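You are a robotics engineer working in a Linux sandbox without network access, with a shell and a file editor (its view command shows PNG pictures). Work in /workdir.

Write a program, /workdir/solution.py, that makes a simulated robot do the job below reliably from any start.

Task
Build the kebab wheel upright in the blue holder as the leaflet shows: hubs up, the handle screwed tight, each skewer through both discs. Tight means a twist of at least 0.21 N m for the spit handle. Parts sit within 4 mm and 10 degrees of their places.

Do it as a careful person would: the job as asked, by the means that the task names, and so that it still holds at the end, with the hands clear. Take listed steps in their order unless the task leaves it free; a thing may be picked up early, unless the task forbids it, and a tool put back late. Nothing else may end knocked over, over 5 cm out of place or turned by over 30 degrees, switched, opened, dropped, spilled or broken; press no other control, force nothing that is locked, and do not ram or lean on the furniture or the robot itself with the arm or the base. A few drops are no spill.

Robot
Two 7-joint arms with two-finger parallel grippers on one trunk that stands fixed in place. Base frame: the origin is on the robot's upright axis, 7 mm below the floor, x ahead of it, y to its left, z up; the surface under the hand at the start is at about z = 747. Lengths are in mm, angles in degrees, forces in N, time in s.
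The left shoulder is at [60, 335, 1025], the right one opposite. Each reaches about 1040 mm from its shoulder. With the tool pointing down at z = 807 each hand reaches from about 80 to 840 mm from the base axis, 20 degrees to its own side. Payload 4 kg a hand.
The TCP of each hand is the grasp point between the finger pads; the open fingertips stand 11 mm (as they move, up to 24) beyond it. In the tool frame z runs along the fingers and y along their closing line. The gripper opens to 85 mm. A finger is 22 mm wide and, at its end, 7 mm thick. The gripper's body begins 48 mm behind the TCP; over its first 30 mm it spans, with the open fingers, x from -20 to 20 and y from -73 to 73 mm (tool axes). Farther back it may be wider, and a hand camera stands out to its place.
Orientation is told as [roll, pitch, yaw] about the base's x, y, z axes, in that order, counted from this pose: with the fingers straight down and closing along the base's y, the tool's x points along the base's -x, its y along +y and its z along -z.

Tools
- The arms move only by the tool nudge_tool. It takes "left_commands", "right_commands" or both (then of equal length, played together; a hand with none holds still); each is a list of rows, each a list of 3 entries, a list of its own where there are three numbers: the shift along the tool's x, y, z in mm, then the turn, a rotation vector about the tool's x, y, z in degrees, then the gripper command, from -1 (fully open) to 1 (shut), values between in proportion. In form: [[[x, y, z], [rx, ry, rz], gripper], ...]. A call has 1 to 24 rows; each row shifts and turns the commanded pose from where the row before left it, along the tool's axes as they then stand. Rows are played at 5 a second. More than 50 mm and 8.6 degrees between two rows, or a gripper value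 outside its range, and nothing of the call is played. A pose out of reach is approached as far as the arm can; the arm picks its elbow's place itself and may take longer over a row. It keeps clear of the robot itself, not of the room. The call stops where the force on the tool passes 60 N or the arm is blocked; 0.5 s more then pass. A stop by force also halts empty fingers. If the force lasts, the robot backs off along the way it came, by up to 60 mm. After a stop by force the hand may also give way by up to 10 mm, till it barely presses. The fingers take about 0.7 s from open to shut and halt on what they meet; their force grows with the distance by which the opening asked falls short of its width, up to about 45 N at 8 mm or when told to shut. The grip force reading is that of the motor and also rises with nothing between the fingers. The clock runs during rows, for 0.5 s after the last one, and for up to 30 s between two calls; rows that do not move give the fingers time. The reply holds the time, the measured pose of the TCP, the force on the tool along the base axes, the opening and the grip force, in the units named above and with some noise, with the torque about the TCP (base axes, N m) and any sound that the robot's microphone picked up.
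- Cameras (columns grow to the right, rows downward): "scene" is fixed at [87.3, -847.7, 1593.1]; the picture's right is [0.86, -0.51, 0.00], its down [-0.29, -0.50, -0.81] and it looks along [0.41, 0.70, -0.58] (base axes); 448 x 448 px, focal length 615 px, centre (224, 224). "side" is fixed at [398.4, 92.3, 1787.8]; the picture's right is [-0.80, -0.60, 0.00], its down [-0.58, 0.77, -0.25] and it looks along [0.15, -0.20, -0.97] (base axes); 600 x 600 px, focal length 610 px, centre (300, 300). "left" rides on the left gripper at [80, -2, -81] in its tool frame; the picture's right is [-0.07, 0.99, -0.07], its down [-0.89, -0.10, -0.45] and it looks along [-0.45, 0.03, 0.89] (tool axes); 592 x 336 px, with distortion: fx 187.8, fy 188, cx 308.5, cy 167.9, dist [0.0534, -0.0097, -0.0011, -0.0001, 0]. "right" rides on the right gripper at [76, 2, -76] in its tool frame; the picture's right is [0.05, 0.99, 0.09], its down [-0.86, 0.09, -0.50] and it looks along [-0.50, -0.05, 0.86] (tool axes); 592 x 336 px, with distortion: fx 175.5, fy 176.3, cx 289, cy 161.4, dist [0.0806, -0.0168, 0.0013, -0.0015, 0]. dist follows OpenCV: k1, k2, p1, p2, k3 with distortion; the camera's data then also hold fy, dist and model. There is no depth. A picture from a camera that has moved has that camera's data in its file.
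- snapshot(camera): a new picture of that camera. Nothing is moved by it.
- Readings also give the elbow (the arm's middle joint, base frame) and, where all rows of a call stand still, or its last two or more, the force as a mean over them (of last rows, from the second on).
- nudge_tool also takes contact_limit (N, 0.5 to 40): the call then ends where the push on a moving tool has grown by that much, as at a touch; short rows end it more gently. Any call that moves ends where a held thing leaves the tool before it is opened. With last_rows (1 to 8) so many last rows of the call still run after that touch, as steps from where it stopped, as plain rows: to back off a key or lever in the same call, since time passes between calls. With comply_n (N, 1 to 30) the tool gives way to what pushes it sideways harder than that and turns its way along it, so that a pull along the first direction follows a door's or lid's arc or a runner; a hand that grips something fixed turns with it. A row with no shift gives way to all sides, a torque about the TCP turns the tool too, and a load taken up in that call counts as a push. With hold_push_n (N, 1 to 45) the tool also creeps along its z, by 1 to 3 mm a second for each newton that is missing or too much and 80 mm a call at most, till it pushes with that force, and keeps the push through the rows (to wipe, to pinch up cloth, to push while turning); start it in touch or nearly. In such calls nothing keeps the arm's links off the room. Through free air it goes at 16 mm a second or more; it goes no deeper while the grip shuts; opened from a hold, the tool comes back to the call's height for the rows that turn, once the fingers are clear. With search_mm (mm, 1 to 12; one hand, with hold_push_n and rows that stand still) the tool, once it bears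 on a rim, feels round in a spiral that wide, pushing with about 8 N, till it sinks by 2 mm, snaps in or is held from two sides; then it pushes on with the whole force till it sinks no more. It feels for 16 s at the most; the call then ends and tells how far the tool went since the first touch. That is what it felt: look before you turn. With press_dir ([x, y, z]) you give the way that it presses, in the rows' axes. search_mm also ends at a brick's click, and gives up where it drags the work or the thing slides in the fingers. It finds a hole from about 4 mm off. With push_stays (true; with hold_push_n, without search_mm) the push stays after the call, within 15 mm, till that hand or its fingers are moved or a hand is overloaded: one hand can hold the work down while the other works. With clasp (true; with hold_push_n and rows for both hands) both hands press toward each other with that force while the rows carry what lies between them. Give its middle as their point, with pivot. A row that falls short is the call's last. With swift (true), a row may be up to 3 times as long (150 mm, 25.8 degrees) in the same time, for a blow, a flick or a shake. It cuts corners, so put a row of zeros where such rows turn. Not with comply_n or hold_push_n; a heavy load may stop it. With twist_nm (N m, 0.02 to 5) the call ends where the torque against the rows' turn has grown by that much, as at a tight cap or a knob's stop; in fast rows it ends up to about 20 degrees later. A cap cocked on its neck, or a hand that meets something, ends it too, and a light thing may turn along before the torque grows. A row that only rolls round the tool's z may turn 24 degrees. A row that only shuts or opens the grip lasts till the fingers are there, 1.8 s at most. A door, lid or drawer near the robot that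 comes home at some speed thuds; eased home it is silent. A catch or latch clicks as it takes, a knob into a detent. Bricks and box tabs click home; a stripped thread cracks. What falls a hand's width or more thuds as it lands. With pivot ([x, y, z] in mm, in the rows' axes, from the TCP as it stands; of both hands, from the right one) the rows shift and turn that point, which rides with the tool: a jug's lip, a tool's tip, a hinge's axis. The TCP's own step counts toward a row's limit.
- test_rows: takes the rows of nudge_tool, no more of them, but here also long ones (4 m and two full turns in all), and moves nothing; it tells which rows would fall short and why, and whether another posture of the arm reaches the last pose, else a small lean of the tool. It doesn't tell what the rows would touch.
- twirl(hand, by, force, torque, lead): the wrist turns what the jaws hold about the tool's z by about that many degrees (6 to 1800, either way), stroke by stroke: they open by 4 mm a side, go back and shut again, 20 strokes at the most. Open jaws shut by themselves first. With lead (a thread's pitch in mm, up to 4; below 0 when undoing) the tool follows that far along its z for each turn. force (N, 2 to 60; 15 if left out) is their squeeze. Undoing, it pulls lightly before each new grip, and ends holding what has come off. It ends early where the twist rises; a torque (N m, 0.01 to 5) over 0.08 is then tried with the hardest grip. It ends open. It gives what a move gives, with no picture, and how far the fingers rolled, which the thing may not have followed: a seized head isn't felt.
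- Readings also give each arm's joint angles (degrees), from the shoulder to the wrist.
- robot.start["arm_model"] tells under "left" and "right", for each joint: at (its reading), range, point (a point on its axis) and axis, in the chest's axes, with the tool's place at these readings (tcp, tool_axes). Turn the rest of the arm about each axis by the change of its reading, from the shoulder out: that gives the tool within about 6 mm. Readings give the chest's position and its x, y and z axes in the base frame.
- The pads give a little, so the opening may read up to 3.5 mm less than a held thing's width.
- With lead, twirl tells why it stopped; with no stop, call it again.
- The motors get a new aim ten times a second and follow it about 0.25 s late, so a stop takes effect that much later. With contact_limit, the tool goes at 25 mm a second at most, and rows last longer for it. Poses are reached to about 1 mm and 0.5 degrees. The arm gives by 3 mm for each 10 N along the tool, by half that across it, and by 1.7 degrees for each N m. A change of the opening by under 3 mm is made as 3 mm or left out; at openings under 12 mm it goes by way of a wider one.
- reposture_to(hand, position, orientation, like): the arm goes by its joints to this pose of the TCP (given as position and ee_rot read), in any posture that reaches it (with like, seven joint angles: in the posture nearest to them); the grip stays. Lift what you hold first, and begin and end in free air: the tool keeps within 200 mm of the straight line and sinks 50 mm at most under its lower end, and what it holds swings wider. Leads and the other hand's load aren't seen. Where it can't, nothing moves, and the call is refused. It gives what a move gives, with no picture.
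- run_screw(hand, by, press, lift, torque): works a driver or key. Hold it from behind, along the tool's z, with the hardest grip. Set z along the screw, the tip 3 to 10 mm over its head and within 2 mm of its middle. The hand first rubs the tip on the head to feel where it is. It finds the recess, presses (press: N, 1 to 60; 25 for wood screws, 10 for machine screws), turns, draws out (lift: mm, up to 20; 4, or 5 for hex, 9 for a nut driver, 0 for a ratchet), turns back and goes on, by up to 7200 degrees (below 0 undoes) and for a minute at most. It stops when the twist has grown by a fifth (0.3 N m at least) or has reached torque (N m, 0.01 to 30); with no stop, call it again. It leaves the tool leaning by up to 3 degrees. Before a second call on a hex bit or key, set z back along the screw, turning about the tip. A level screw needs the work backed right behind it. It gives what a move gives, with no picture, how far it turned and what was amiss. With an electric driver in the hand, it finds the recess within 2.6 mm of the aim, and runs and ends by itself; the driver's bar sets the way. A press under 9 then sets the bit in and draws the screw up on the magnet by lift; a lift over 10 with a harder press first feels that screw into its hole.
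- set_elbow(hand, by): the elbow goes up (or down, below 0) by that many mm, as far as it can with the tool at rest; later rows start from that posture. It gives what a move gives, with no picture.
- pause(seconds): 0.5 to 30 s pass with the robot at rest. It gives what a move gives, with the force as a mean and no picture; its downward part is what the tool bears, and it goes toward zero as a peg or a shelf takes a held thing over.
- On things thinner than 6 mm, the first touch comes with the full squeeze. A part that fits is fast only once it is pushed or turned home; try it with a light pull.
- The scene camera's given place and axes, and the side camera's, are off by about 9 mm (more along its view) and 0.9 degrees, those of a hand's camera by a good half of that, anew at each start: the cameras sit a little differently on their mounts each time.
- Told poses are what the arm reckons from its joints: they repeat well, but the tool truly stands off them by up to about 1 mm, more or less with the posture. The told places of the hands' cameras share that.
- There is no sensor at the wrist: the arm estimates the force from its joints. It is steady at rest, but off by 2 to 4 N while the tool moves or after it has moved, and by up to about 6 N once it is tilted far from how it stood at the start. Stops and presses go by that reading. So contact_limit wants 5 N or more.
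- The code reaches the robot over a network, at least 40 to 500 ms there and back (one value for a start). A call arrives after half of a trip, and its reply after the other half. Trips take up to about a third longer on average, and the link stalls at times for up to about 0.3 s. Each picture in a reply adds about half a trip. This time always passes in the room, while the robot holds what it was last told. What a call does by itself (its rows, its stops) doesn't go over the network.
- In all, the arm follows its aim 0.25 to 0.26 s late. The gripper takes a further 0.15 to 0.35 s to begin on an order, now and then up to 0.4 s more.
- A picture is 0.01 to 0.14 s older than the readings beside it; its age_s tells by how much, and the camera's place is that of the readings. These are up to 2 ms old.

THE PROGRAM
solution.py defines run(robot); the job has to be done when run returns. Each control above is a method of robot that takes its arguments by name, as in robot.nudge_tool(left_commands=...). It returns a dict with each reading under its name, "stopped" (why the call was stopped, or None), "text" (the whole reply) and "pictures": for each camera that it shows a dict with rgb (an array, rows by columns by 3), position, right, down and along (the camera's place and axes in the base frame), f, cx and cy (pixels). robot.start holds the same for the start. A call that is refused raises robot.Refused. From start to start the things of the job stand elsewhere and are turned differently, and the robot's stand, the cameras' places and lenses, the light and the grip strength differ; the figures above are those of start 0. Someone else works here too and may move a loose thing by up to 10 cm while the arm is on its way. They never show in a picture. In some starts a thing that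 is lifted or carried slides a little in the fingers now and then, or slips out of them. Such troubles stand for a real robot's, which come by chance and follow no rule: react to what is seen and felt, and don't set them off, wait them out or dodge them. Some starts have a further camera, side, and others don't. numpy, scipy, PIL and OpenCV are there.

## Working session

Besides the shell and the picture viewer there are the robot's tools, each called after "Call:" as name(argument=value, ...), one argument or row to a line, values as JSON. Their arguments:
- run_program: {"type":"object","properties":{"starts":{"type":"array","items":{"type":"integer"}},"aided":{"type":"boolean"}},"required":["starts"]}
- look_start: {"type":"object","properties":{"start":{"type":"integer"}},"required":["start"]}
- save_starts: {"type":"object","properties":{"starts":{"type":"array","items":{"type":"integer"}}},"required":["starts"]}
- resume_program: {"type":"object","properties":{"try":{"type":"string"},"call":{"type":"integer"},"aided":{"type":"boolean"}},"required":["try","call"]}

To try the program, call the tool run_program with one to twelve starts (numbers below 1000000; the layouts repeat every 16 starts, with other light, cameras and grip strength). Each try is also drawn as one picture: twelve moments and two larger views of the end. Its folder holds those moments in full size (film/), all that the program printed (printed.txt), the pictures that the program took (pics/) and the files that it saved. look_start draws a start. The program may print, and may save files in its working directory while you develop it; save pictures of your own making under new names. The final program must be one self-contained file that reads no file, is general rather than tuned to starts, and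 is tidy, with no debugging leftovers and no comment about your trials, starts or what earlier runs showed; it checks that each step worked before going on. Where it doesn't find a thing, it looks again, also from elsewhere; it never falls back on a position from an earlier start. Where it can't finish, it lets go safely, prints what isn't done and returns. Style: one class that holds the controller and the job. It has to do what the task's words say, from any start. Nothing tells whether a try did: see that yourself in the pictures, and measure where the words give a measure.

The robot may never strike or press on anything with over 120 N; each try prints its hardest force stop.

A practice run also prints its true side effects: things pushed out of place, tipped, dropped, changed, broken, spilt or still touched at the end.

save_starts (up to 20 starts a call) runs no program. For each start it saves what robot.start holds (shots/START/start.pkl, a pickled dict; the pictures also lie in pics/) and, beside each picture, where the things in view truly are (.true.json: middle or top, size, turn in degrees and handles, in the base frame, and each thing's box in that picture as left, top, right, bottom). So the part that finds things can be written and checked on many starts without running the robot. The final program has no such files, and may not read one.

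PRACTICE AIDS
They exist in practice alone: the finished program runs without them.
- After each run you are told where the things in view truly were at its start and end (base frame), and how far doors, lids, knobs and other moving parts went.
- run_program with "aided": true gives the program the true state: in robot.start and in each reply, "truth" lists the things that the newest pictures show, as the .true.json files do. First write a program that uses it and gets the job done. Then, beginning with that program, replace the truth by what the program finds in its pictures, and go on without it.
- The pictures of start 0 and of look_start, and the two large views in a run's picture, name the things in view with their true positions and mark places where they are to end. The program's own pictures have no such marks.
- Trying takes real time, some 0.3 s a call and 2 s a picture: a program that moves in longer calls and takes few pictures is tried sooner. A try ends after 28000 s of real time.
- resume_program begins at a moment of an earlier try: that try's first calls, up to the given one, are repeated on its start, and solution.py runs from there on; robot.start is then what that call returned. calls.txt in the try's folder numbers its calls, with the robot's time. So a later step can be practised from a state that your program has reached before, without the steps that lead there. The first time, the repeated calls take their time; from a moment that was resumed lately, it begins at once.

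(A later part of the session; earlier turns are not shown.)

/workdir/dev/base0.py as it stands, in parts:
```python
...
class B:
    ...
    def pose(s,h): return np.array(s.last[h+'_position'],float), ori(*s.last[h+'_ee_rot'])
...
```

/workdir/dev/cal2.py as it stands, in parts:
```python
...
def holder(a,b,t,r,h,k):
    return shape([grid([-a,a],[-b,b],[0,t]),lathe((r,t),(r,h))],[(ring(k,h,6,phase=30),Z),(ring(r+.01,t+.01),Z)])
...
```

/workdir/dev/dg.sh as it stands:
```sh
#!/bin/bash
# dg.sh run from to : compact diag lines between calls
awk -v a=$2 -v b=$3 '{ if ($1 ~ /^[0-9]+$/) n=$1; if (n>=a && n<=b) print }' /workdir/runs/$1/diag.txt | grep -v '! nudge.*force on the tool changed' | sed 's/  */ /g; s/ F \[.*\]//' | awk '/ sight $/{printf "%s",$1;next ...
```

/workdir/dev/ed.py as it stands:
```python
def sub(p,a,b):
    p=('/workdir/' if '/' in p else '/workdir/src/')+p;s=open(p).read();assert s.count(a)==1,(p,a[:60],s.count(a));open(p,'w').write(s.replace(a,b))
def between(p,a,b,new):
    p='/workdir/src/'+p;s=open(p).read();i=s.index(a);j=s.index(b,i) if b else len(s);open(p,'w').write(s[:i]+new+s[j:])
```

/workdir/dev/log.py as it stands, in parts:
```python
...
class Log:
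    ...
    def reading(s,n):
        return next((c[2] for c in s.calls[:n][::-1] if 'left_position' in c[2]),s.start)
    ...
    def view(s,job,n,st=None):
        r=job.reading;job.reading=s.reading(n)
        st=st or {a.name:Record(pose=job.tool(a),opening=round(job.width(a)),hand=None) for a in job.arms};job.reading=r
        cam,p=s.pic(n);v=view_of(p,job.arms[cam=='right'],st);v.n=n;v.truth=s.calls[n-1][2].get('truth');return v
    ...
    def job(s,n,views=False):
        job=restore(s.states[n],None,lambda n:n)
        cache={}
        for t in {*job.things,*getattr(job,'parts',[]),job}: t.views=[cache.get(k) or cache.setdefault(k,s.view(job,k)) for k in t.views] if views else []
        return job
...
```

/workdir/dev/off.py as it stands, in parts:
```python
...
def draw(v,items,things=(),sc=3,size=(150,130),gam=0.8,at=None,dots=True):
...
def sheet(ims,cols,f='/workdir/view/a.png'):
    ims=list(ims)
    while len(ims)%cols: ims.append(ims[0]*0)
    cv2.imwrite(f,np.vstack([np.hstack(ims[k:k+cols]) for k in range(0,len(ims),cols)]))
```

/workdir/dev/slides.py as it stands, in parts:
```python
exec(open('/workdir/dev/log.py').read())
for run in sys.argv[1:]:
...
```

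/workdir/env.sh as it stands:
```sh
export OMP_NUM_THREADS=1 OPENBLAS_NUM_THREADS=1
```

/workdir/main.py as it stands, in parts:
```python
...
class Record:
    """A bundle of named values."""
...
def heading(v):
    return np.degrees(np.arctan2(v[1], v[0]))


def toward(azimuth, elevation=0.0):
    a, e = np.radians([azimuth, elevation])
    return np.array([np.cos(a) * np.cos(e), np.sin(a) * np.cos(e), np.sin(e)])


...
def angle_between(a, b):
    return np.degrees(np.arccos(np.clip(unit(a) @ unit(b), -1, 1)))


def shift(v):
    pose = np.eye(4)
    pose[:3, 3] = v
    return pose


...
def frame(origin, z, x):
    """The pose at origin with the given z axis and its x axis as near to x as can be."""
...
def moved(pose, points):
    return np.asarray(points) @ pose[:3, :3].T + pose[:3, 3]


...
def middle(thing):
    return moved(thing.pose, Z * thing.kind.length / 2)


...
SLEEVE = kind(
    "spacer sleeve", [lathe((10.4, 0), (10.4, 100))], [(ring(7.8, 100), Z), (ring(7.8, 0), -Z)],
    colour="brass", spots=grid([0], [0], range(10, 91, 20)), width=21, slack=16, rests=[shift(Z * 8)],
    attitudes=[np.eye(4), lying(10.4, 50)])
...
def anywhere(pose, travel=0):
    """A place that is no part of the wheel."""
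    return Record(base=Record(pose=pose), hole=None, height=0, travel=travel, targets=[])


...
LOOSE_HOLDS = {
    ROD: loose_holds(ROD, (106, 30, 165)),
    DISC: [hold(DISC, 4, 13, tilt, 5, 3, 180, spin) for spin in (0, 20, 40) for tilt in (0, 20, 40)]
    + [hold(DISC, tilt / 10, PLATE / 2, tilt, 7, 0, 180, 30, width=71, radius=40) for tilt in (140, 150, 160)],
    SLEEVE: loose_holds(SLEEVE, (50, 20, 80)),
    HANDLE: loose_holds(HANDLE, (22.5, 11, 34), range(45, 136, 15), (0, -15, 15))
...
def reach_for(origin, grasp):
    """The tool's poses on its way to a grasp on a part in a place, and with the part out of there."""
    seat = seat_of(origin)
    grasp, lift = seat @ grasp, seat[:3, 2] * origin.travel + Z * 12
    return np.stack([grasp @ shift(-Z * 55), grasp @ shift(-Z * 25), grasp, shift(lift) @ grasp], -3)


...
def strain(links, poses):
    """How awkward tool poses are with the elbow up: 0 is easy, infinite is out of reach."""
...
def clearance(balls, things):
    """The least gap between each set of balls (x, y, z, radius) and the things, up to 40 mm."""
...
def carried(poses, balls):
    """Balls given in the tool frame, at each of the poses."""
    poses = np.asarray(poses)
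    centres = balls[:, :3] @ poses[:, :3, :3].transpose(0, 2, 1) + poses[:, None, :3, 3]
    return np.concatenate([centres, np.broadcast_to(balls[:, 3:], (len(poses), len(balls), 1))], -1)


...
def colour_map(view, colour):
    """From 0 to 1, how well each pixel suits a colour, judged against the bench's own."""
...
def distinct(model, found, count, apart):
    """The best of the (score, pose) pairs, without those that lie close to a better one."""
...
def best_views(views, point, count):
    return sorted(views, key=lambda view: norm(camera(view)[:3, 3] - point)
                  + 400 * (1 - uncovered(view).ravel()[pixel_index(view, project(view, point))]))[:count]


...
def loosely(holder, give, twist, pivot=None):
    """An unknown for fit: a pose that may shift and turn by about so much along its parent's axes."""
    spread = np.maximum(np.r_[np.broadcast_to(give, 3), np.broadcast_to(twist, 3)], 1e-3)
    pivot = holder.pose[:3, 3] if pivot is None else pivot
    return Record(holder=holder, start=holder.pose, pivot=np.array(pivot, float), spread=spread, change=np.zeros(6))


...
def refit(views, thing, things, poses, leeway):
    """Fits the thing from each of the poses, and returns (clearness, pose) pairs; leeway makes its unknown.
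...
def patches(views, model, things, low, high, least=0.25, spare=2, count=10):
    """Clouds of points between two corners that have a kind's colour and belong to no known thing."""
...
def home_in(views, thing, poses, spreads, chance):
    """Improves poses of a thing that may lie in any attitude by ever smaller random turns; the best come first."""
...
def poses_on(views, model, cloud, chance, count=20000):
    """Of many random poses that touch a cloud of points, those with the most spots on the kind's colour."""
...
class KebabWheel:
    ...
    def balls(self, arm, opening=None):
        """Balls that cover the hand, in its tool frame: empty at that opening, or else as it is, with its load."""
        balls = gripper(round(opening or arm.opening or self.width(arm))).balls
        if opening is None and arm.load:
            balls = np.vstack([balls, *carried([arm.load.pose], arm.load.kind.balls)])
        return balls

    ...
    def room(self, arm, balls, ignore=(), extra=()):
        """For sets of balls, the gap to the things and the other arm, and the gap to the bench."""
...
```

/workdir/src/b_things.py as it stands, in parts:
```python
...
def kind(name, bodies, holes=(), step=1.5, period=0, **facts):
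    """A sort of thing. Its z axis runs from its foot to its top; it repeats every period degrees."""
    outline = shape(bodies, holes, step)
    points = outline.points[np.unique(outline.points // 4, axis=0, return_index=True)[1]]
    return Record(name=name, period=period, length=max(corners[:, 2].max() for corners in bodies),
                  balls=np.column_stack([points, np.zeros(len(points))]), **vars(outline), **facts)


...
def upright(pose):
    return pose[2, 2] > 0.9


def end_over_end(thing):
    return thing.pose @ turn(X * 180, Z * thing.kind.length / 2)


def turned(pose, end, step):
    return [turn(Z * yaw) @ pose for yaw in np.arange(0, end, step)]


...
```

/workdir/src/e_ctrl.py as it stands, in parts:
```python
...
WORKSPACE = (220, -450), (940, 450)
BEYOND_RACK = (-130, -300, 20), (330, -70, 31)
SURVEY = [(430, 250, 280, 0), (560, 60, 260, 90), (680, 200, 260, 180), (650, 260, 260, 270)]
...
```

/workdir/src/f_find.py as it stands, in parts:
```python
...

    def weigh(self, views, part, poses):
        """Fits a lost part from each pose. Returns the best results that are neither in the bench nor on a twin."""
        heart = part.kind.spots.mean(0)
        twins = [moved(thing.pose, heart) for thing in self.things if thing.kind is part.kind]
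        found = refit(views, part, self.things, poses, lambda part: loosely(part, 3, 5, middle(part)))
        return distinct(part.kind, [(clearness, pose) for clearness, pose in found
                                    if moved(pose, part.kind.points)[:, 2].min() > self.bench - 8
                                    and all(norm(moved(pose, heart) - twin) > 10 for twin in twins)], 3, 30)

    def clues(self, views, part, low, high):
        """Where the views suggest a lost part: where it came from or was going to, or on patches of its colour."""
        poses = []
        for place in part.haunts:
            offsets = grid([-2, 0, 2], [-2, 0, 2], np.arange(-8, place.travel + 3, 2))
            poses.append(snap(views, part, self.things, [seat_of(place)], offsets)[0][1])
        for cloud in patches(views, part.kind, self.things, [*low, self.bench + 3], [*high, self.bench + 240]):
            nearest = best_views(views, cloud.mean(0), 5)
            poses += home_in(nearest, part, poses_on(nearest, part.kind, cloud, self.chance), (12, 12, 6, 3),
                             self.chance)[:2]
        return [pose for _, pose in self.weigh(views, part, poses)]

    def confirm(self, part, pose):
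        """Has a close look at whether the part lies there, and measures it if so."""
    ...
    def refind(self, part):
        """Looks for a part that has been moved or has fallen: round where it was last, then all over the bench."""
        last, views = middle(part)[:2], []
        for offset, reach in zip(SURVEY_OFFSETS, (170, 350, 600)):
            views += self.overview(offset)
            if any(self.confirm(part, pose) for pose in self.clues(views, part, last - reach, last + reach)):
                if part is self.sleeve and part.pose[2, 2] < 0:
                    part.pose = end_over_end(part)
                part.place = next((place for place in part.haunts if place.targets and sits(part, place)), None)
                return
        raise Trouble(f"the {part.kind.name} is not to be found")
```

View /workdir/view/a.png

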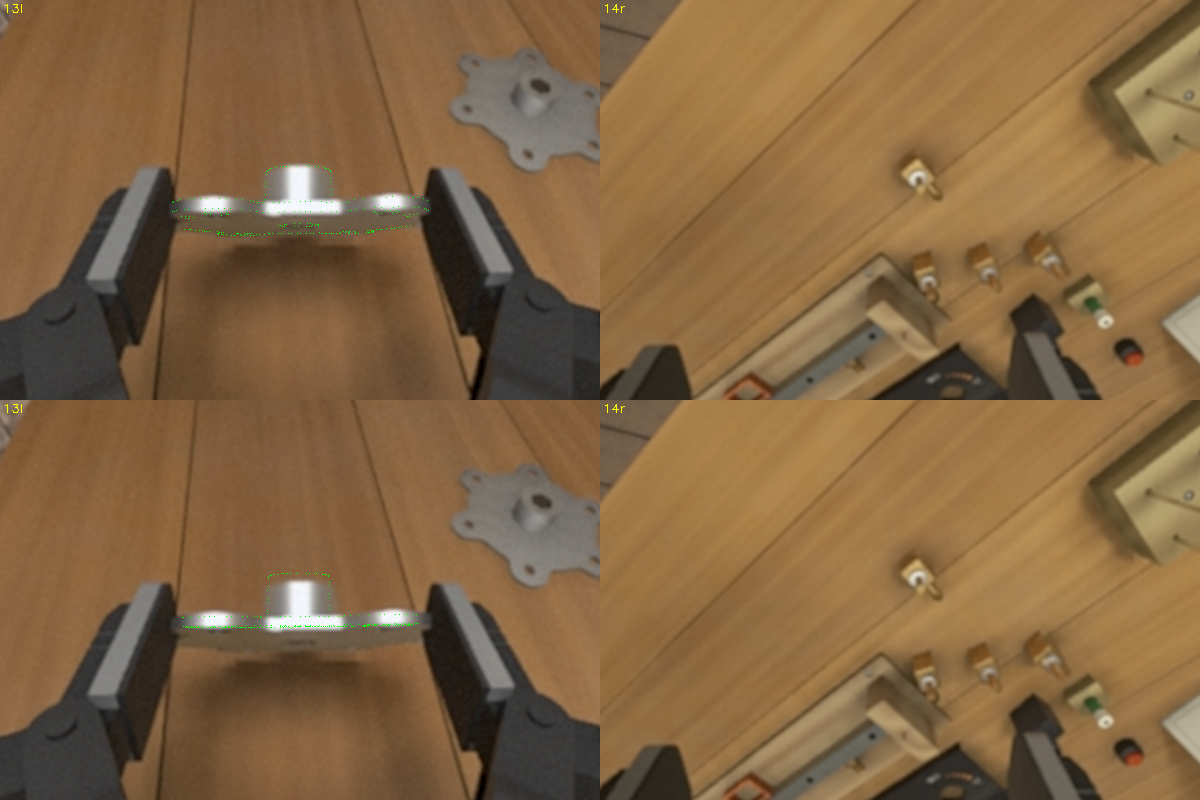

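```bash
cd /workdir; . ./env.sh; cat > /tmp/q.py <<'E'
exec(open('/workdir/dev/log.py').read())
L=Log('024_start15');job=L.job(199);job.reading=L.reading(199);job.setbacks=0;part=job.sleeve
print(job.bench, part.pose[:3,2:].T)
for way in LOOSE_HOLDS[SLEEVE][6:]:
    ch=reach_for(anywhere(part.pose),way.poses);arm=job.arms[0]
    g,b=job.room(arm,carried(ch.reshape(-1,4,4),job.balls(arm,37)),ignore=[part]);g=g.reshape(-1,4).min(1);b=b.reshape(-1,4).min(1);s=strain(arm.links,ch).max(1)
    i=np.argmax(np.minimum(g,b));print(round(g[i],1),round(b[i],1),round(s[i],1),end=' | ')
L=Log('024_start3');job=L.job(min(n for n in L.states if n>212))
ns=[n for n in L.shots if n>212][:8];views=[L.view(job,n) for n in ns]
at=np.array([636,117,747.]);ims=[]
for v in best_views(views,at,4):
    ims.append(draw(v,[],sc=2,size=(130,110),at=at,gam=1))
for v in best_views(views,at,4):
    w=Record(**vars(v));w.rgb=(colour_map(v,'brass').reshape(336,592,1).repeat(3,2)*255).astype(np.uint8)
    ims.append(draw(w,[],sc=2,size=(130,110),at=at,gam=1))
sheet(ims,4)
E
python3 /tmp/q.py && echo drawn
```

```text
745.4374263125104 [[ -0.81   0.59   0.01]
 [710.73  15.4  752.92]]
-4.1 -5.0 0.7 | -4.1 -5.0 0.7 | -1.0 3.0 1.3 | -1.0 3.0 1.3 | 1.5 -2.1 inf | 1.5 -2.1 inf | -3.3 -1.7 6.8 | -3.3 -1.7 6.8 | -0.9 0.3 0.0 | -0.9 0.3 0.0 | -4.2 -1.7 inf | -4.2 -1.7 inf | drawn
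```

View /workdir/view/a.png

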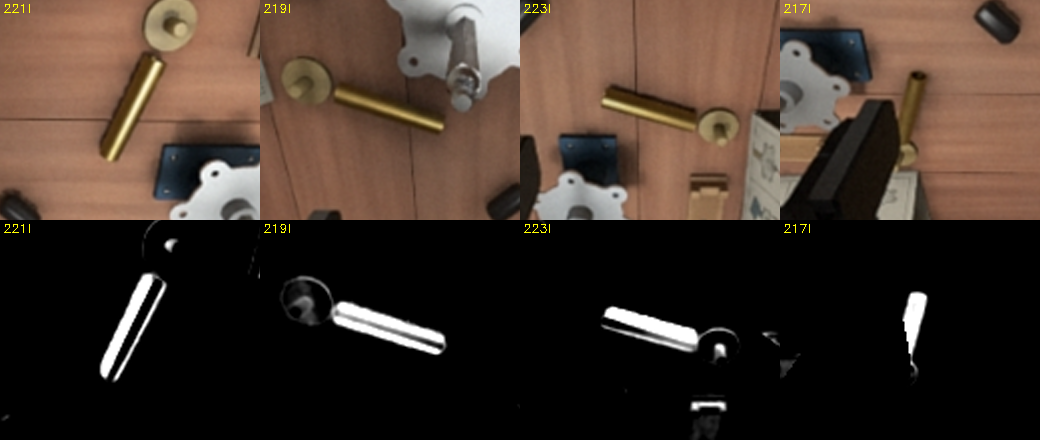

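```bash
cd /workdir; . ./env.sh; cat > /tmp/q.py <<'E'
exec(open('/workdir/dev/log.py').read())
L=Log('024_start3');job=L.job(min(n for n in L.states if n>212));part=job.sleeve
ns=[n for n in L.shots if n>212][:8];views=[L.view(job,n) for n in ns]
last=middle(part)[:2];h=job.holder.pose[:3,3]
for cloud in patches(views,SLEEVE,job.things,[*last-170,job.bench+3],[*last+170,job.bench+240]):
    nearest = best_views(views, cloud.mean(0), 5)
    poses=home_in(nearest, part, poses_on(nearest, part.kind, cloud, job.chance), (12, 12, 6, 3), job.chance)[:2]
    print(len(cloud),(cloud.mean(0)-h).round(),[((moved(p,Z*50)-h).round(),round(c,2),(moved(q,Z*50)-h).round()) for p,(c,q) in zip(poses,refit(views,part,job.things,poses,lambda part: loosely(part, 3, 5, middle(part))))])
E
python3 /tmp/q.py | sed 's/array//g; s/np.float64//g'; dev/dg.sh 024_start3 212 260 120 | head -30
```

```text
40 [102.  78.   7.] [(([69., 90.,  3.]), (0.42), ([70., 90.,  0.])), (([69., 90.,  4.]), (0.42), ([69., 90.,  1.]))]
43 [52. 96.  8.] [(([69., 91.,  3.]), (0.42), ([69., 90.,  1.])), (([72., 88.,  1.]), (0.44), ([77., 88.,  0.]))]
1 [117. 142. 173.] [(([118., 140., 179.]), (0.1), ([119., 138., 177.])), (([ 99., 134., 141.]), (0.13), ([100., 132., 138.]))]
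7 [79. 60. 46.] [(([68., 90.,  3.]), (0.42), ([69., 90.,  0.])), (([75., 87.,  3.]), (0.44), ([77., 87.,  0.]))]
45 [ 75. 236. 224.] [(([ 77., 262., 263.]), (0.12), ([ 77., 262., 263.])), (([ 77., 281., 295.]), (0.16), ([ 77., 281., 295.]))]
9 [166. 144. 227.] [(([177., 164., 290.]), (0.06), ([177., 164., 290.])), (([176., 166., 296.]), (0.09), ([176., 166., 296.]))]
12 [128.  24.  51.] [(([102.,  79.,   7.]), (0.32), ([103.,  78.,   4.])), (([103.,  77.,   5.]), (0.33), ([105.,  78.,   3.]))]
3 [-11. -78.  82.] [(([ -9., -86.,  90.]), (0.1), ([-11., -84.,  92.])), (([-10., -84.,  87.]), (0.1), ([-11., -84.,  92.]))]
5 [ 88. -54. 140.] [(([  77., -108.,  150.]), (0.14), ([  76., -108.,  150.])), (([ 88., -67., 119.]), (0.16), ([ 87., -68., 119.]))]
1 [122. -13.  18.] [(([138., -44., -18.]), (0.15), ([138., -46., -24.])), (([121.,  14.,  41.]), (0.11), ([123.,  15.,  41.]))]
 212 662 ! nudge_tool ['heard: thud']
 212 662 CHAOS drop 11 of 28 sleeve* [ 56.9 92.1 137.4] tilt 86.0 yaw 0.2 ERR [-32.7 134.9 126.3] ttilt 90 tyaw 0
 213 664 TROUBLE in put the spacer sleeve slipped out of the fingers
 213 664 TROUBLE in shift_aside the spacer sleeve slipped out of the fingers
 213 664 TROUBLE in install the spacer sleeve slipped out of the fingers
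 215 671 > refind spacer sleeve
 235 720 weigh 
 0.17 sleeve [177.1 164.7 293.2] tilt 158.2 yaw 0.2 ERR [107.5 75.5 282.1] ttilt 90 tyaw 0 
 0.15 sleeve [ 75.9 264.5 268.6] tilt 145.9 yaw 0.1 ERR [ 6.3 175.3 257.5] ttilt 90 tyaw 0 
 0.13 sleeve [110.1 -63.9 169.5] tilt 129.8 yaw 0.1 ERR [ 40.5 -153.1 158.4] ttilt 90 tyaw 0
 235 720 > confirm spacer sleeve
 236 755 watch right [179. 121. 327.] az -103 tilt 71 cam 157 w 85.0
 240 772 watch left [183. 175. 367.] az 129 tilt 42 cam 88 w 85.0
 243 781 weigh 
 0.20 sleeve [185.6 169.5 297.9] tilt 30.8 yaw 0.4 ERR [116. 80.3 286.8] ttilt 90 tyaw 0 
 0.20 sleeve [179.3 162.7 302.3] tilt 146.2 yaw -0.1 ERR [109.6 73.5 291.2] ttilt 90 tyaw 0
 243 781 > confirm spacer sleeve
 244 790 watch right [ 92. 205. 293.] az -111 tilt 63 cam 149 w 85.0
 248 806 watch left [ 65. 268. 346.] az 147 tilt 50 cam 81 w 85.0
 251 815 weigh 
 0.17 sleeve [ 74.9 272.9 268.9] tilt 159.3 yaw 0.2 ERR [ 5.2 183.7 257.8] ttilt 90 tyaw 0 
 0.17 sleeve [ 76.1 275. 275.4] tilt 20.8 yaw -0.2 ERR [ 6.5 185.8 264.3] ttilt 90 tyaw 0
 251 815 > confirm spacer sleeve
 253 828 watch left [139. -33. 222.] az 102 tilt 36 cam 174 w 85.0
 258 850 watch right [ 166. -105. 250.] az -121 tilt 29 cam -134 w 85.0
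```

```bash
cd /workdir; . ./env.sh; cat > /tmp/e.py <<'E'
exec(open('/workdir/dev/ed.py').read())
sub('b_things.py','''def turned(pose''','''def laid_flat(model, pose, floor):
    """The nearest pose in which a thing of this kind rests on the floor."""
    rise = min((rest[2, 2] for rest in model.attitudes), key=lambda rise: abs(rise - pose[2, 2]))
    heart = model.spots.mean(0)
    flat = frame(moved(pose, heart), toward(heading(pose[:, 2]), np.degrees(np.arcsin(rise))), pose[:3, 0]) \\
        @ shift(-heart)
    return shift(Z * (floor - moved(flat, model.points)[:, 2].min())) @ flat


def turned(pose''')
between('f_find.py','    def weigh(','    def clues(','''    def plausible(self, part, pose):
        """Whether the part could rest so: on the bench or on a known thing, and not where a twin of it is."""
        heart = part.kind.spots.mean(0)
        height = moved(pose, part.kind.points)[:, 2].min() - self.bench
        gap = clearance(carried([pose], part.kind.balls), self.things)[0]
        return height > -2.5 and min(height, gap) < 8 and (gap > -6 or upright(pose)) and all(
            norm(moved(pose - twin.pose, heart)) > 10 for twin in self.things if twin.kind is part.kind)

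    def weigh(self, views, part, poses):
        """Fits a lost part from each pose, freely and flat on the bench, and returns the best plausible results."""
        flat = [laid_flat(part.kind, pose, self.bench) for pose in poses]
        found = refit(views, part, self.things, poses, lambda part: loosely(part, 3, 5, middle(part))) \\
            + refit(views, part, self.things, flat, lambda part: loosely(part, [3, 3, 0], [0, 0, 5], middle(part)))
        return distinct(part.kind, [result for result in found if self.plausible(part, result[1])], 3, 30)

''')
sub('f_find.py','''            if any(self.confirm(part, pose) for pose in self.clues(views, part, last - reach, last + reach)):
''','''            corners = np.clip([last - reach, last + reach], *BENCH_TOP)
            if any(self.confirm(part, pose) for pose in self.clues(views, part, *corners)):
''')
sub('e_ctrl.py','''BEYOND_RACK =''','''BENCH_TOP = (150, -650), (1000, 600)
BEYOND_RACK =''')
E
python3 /tmp/e.py; ./build.sh dev/h_full.py; cat > dev/t16.py <<'E'
"""refind benchmark on aided runs"""
exec(open('/workdir/dev/log.py').read())
import re
for run in sys.argv[1].split(','):
    L=Log(run);lines=open(L.dir+'/diag.txt').read().split('\n')
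    seen=set()
    for i,l in enumerate(lines):
        if '> refind' not in l and '> confirm' not in l: continue
        n=int(l.split()[0]);job=L.job(n);lost=[p for p in job.parts if p not in job.things]
        part=lost[0];confirm='confirm' in l
        ns=[k for k in L.shots if k>n][:2 if confirm else 8];views=[L.view(job,k) for k in ns]
        T=[t for v in views for t in v.truth or [] if t['name']==part.kind.name and all(norm(middle(o)-t['centre'])>8 for o in job.things if o.kind is part.kind)]
        if not T: continue
        t=T[0];err=lambda p:moved(p,Z*part.kind.length/2)-t['centre'];t0=time.time()
        if (confirm,tuple(t['centre'])) in seen: continue
        if confirm:
            pose=next((s.pose for s in L.job(ns[0]-1).things[-1:]))
            if norm(err(pose))>30: continue
            poses = home_in(views, part, [pose, end_over_end(Record(kind=part.kind,pose=pose))], (10, 5, 2), job.chance)
            r=job.weigh(views,part,[pose,*poses[:5]])[:1]
            print('    close',[(round(float(c),2),err(p).round(1).tolist(),round(angle_between(p[:3,2],Z))) for c,p in r],t['tilt'],flush=True)
        else:
            last=middle(part)[:2];w=job.weigh;res=[]
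            job.weigh=lambda *a:res.extend(w(*a)) or res
            job.clues(views,part,*np.clip([last-170,last+170],*BENCH_TOP))
            print(run,n,part.kind.name.split()[-1],[(round(float(c),2),round(norm(err(p)))) for c,p in res],'far'*int(abs(np.array(t['centre'][:2])-last).max()>170),flush=True)
        seen.add((confirm,tuple(t['centre'])))
E
time dev/par.sh dev/t16.py 024_start1,024_start3,024_start6,021_start0,021_start27 024_start8,024_start13,024_start15,021_start12
```

```text
Still running in the background as job /tmp/bash_jobs.1000/13ce4104a9be (pid 26826).
```

```bash
cd /workdir; cat /tmp/bash_jobs.1000/13ce4104a9be/rc; tail -30 /tmp/a.txt; tail -30 /tmp/b.txt; wc -l src/*.py; cat build.sh
```

```text
024_start1 34 handle [(0.53, 1), (0.53, 1), (0.06, 74)] 
    close [(0.59, [-1.0, 0.6, -0.7], 90)] 90
024_start1 107 rod [(0.47, 2), (0.39, 36), (0.12, 139)] 
    close [(0.5, [-0.5, -0.5, 0.0], 90)] 90
024_start1 229 sleeve [(0.25, 1), (0.25, 4), (0.21, 259)] 
024_start3 66 rod [(0.59, 1), (0.19, 216), (0.06, 160)] 
    close [(0.6, [-0.5, -0.2, 1.1], 93)] 93
024_start3 172 sleeve [(0.56, 1), (0.56, 1), (0.2, 153)] 
    close [(0.58, [-0.1, -0.7, -0.2], 90)] 90
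024_start3 215 sleeve [(0.43, 1), (0.43, 1), (0.26, 36)] 
024_start6 72 rod [(0.56, 2), (0.18, 16), (0.02, 203)] 
    close [(0.51, [-0.4, -1.0, -1.5], 97)] 97
024_start6 174 sleeve [(0.64, 1), (0.64, 1), (0.21, 206)] 
    close [(0.69, [-0.2, -0.3, -0.4], 178)] 2
024_start6 217 sleeve [(0.67, 1), (0.67, 1), (0.19, 224)] 
    close [(0.68, [0.2, -0.1, -0.7], 2)] 2
021_start0 46 handle [(0.58, 0), (0.55, 1), (0.14, 15)] 
    close [(0.5, [-0.6, 0.5, -0.1], 90)] 90
021_start0 95 handle [(0.55, 1), (0.53, 1), (0.19, 197)] 
    close [(0.39, [0.6, 1.1, 1.2], 91)] 90
021_start0 145 handle [(0.65, 1), (0.64, 1), (0.15, 9)] 
    close [(0.46, [0.5, 0.1, -0.3], 179)] 180
021_start0 243 disc [(0.08, 314), (0.08, 254), (0.03, 266)] far
    close [(0.59, [0.1, 0.9, -0.2], 14)] 15
021_start0 324 disc [(0.55, 2), (0.07, 267), (0.03, 276)] 
    close [(0.54, [0.9, 0.7, -0.4], 0)] 0
021_start27 76 disc [(0.67, 1), (0.17, 34), (0.16, 68)] 
    close [(0.59, [0.2, 0.3, 0.5], 8)] 8
021_start27 113 disc [(0.67, 1), (0.14, 62), (0.08, 173)] 
    close [(0.62, [0.6, 0.6, 0.6], 8)] 8
024_start8 174 sleeve [(0.36, 2), (0.36, 2), (0.21, 246)] 
    close [(0.54, [-0.2, 0.1, 0.3], 90)] 90
024_start8 216 sleeve [(0.49, 0), (0.49, 0), (0.24, 259)] 
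    close [(0.48, [-0.0, -0.0, 0.2], 89)] 90
024_start13 42 rod [(0.55, 1), (0.03, 35), (-0.03, 202)] 
    close [(0.51, [-0.2, -0.2, -0.3], 84)] 84
024_start13 150 sleeve [(0.24, 7), (0.23, 7), (0.11, 342)] 
    close [(0.47, [-0.4, -0.2, -0.7], 90)] 90
024_start13 190 sleeve [(0.26, 7), (0.26, 7), (0.12, 133)] 
    close [(0.21, [-3.9, 2.7, -0.7], 90)] 90
024_start15 45 rod [(0.49, 1), (0.14, 113), (0.1, 82)] 
    close [(0.43, [-0.2, -0.8, 1.6], 82)] 82
024_start15 169 sleeve [(0.39, 1), (0.39, 1), (0.16, 279)] 
    close [(0.27, [-0.8, -1.4, 0.8], 90)] 90
021_start12 45 handle [(0.58, 1), (0.56, 1), (0.15, 11)] 
    close [(0.55, [0.5, -0.9, 1.1], 90)] 90
021_start12 97 handle [(0.52, 1), (0.52, 1), (0.15, 213)] 
    close [(0.24, [0.1, -1.4, 2.0], 90)] 90
021_start12 148 handle [(0.52, 1), (0.51, 1), (0.13, 74)] 
    close [(0.49, [1.0, 0.4, 0.2], 89)] 90
021_start12 244 disc [(0.55, 2), (0.08, 243)] 
    close [(0.63, [0.7, -0.8, -0.0], 0)] 0
021_start12 282 disc [(0.57, 1), (0.12, 192), (0.03, 201)] 
    close [(0.59, [0.0, -0.1, 0.2], 0)] 0
021_start12 324 disc [(0.57, 2), (0.1, 29), (0.04, 189)] 
    close [(0.56, [0.4, -0.6, -0.0], 0)] 0
021_start12 430 disc [(0.59, 2), (0.07, 284), (0.03, 338)] 
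    close [(0.53, [-0.3, -0.6, -0.3], 0)] 0
021_start12 471 disc [(0.59, 2), (0.07, 279), (0.04, 351)] 
    close [(0.59, [0.4, -0.8, 0.2], 0)] 0
  134 src/a_geom.py
  118 src/b_things.py
  256 src/c_arm.py
  410 src/d_vision.py
  216 src/e_ctrl.py
  218 src/f_find.py
  250 src/g_hand.py
  200 src/h_job.py
    4 src/z_run.py
 1806 total
#!/bin/bash
cd /workdir; cat src/*.py > main.py; cp main.py solution.py
if [ -n "$1" ]; then cat dev/rec.py "$@" >> solution.py; fi
python3 -m py_compile solution.pycat: /tmp/bash_jobs.1000/13ce4104a9be/rc: No such file or directory
```

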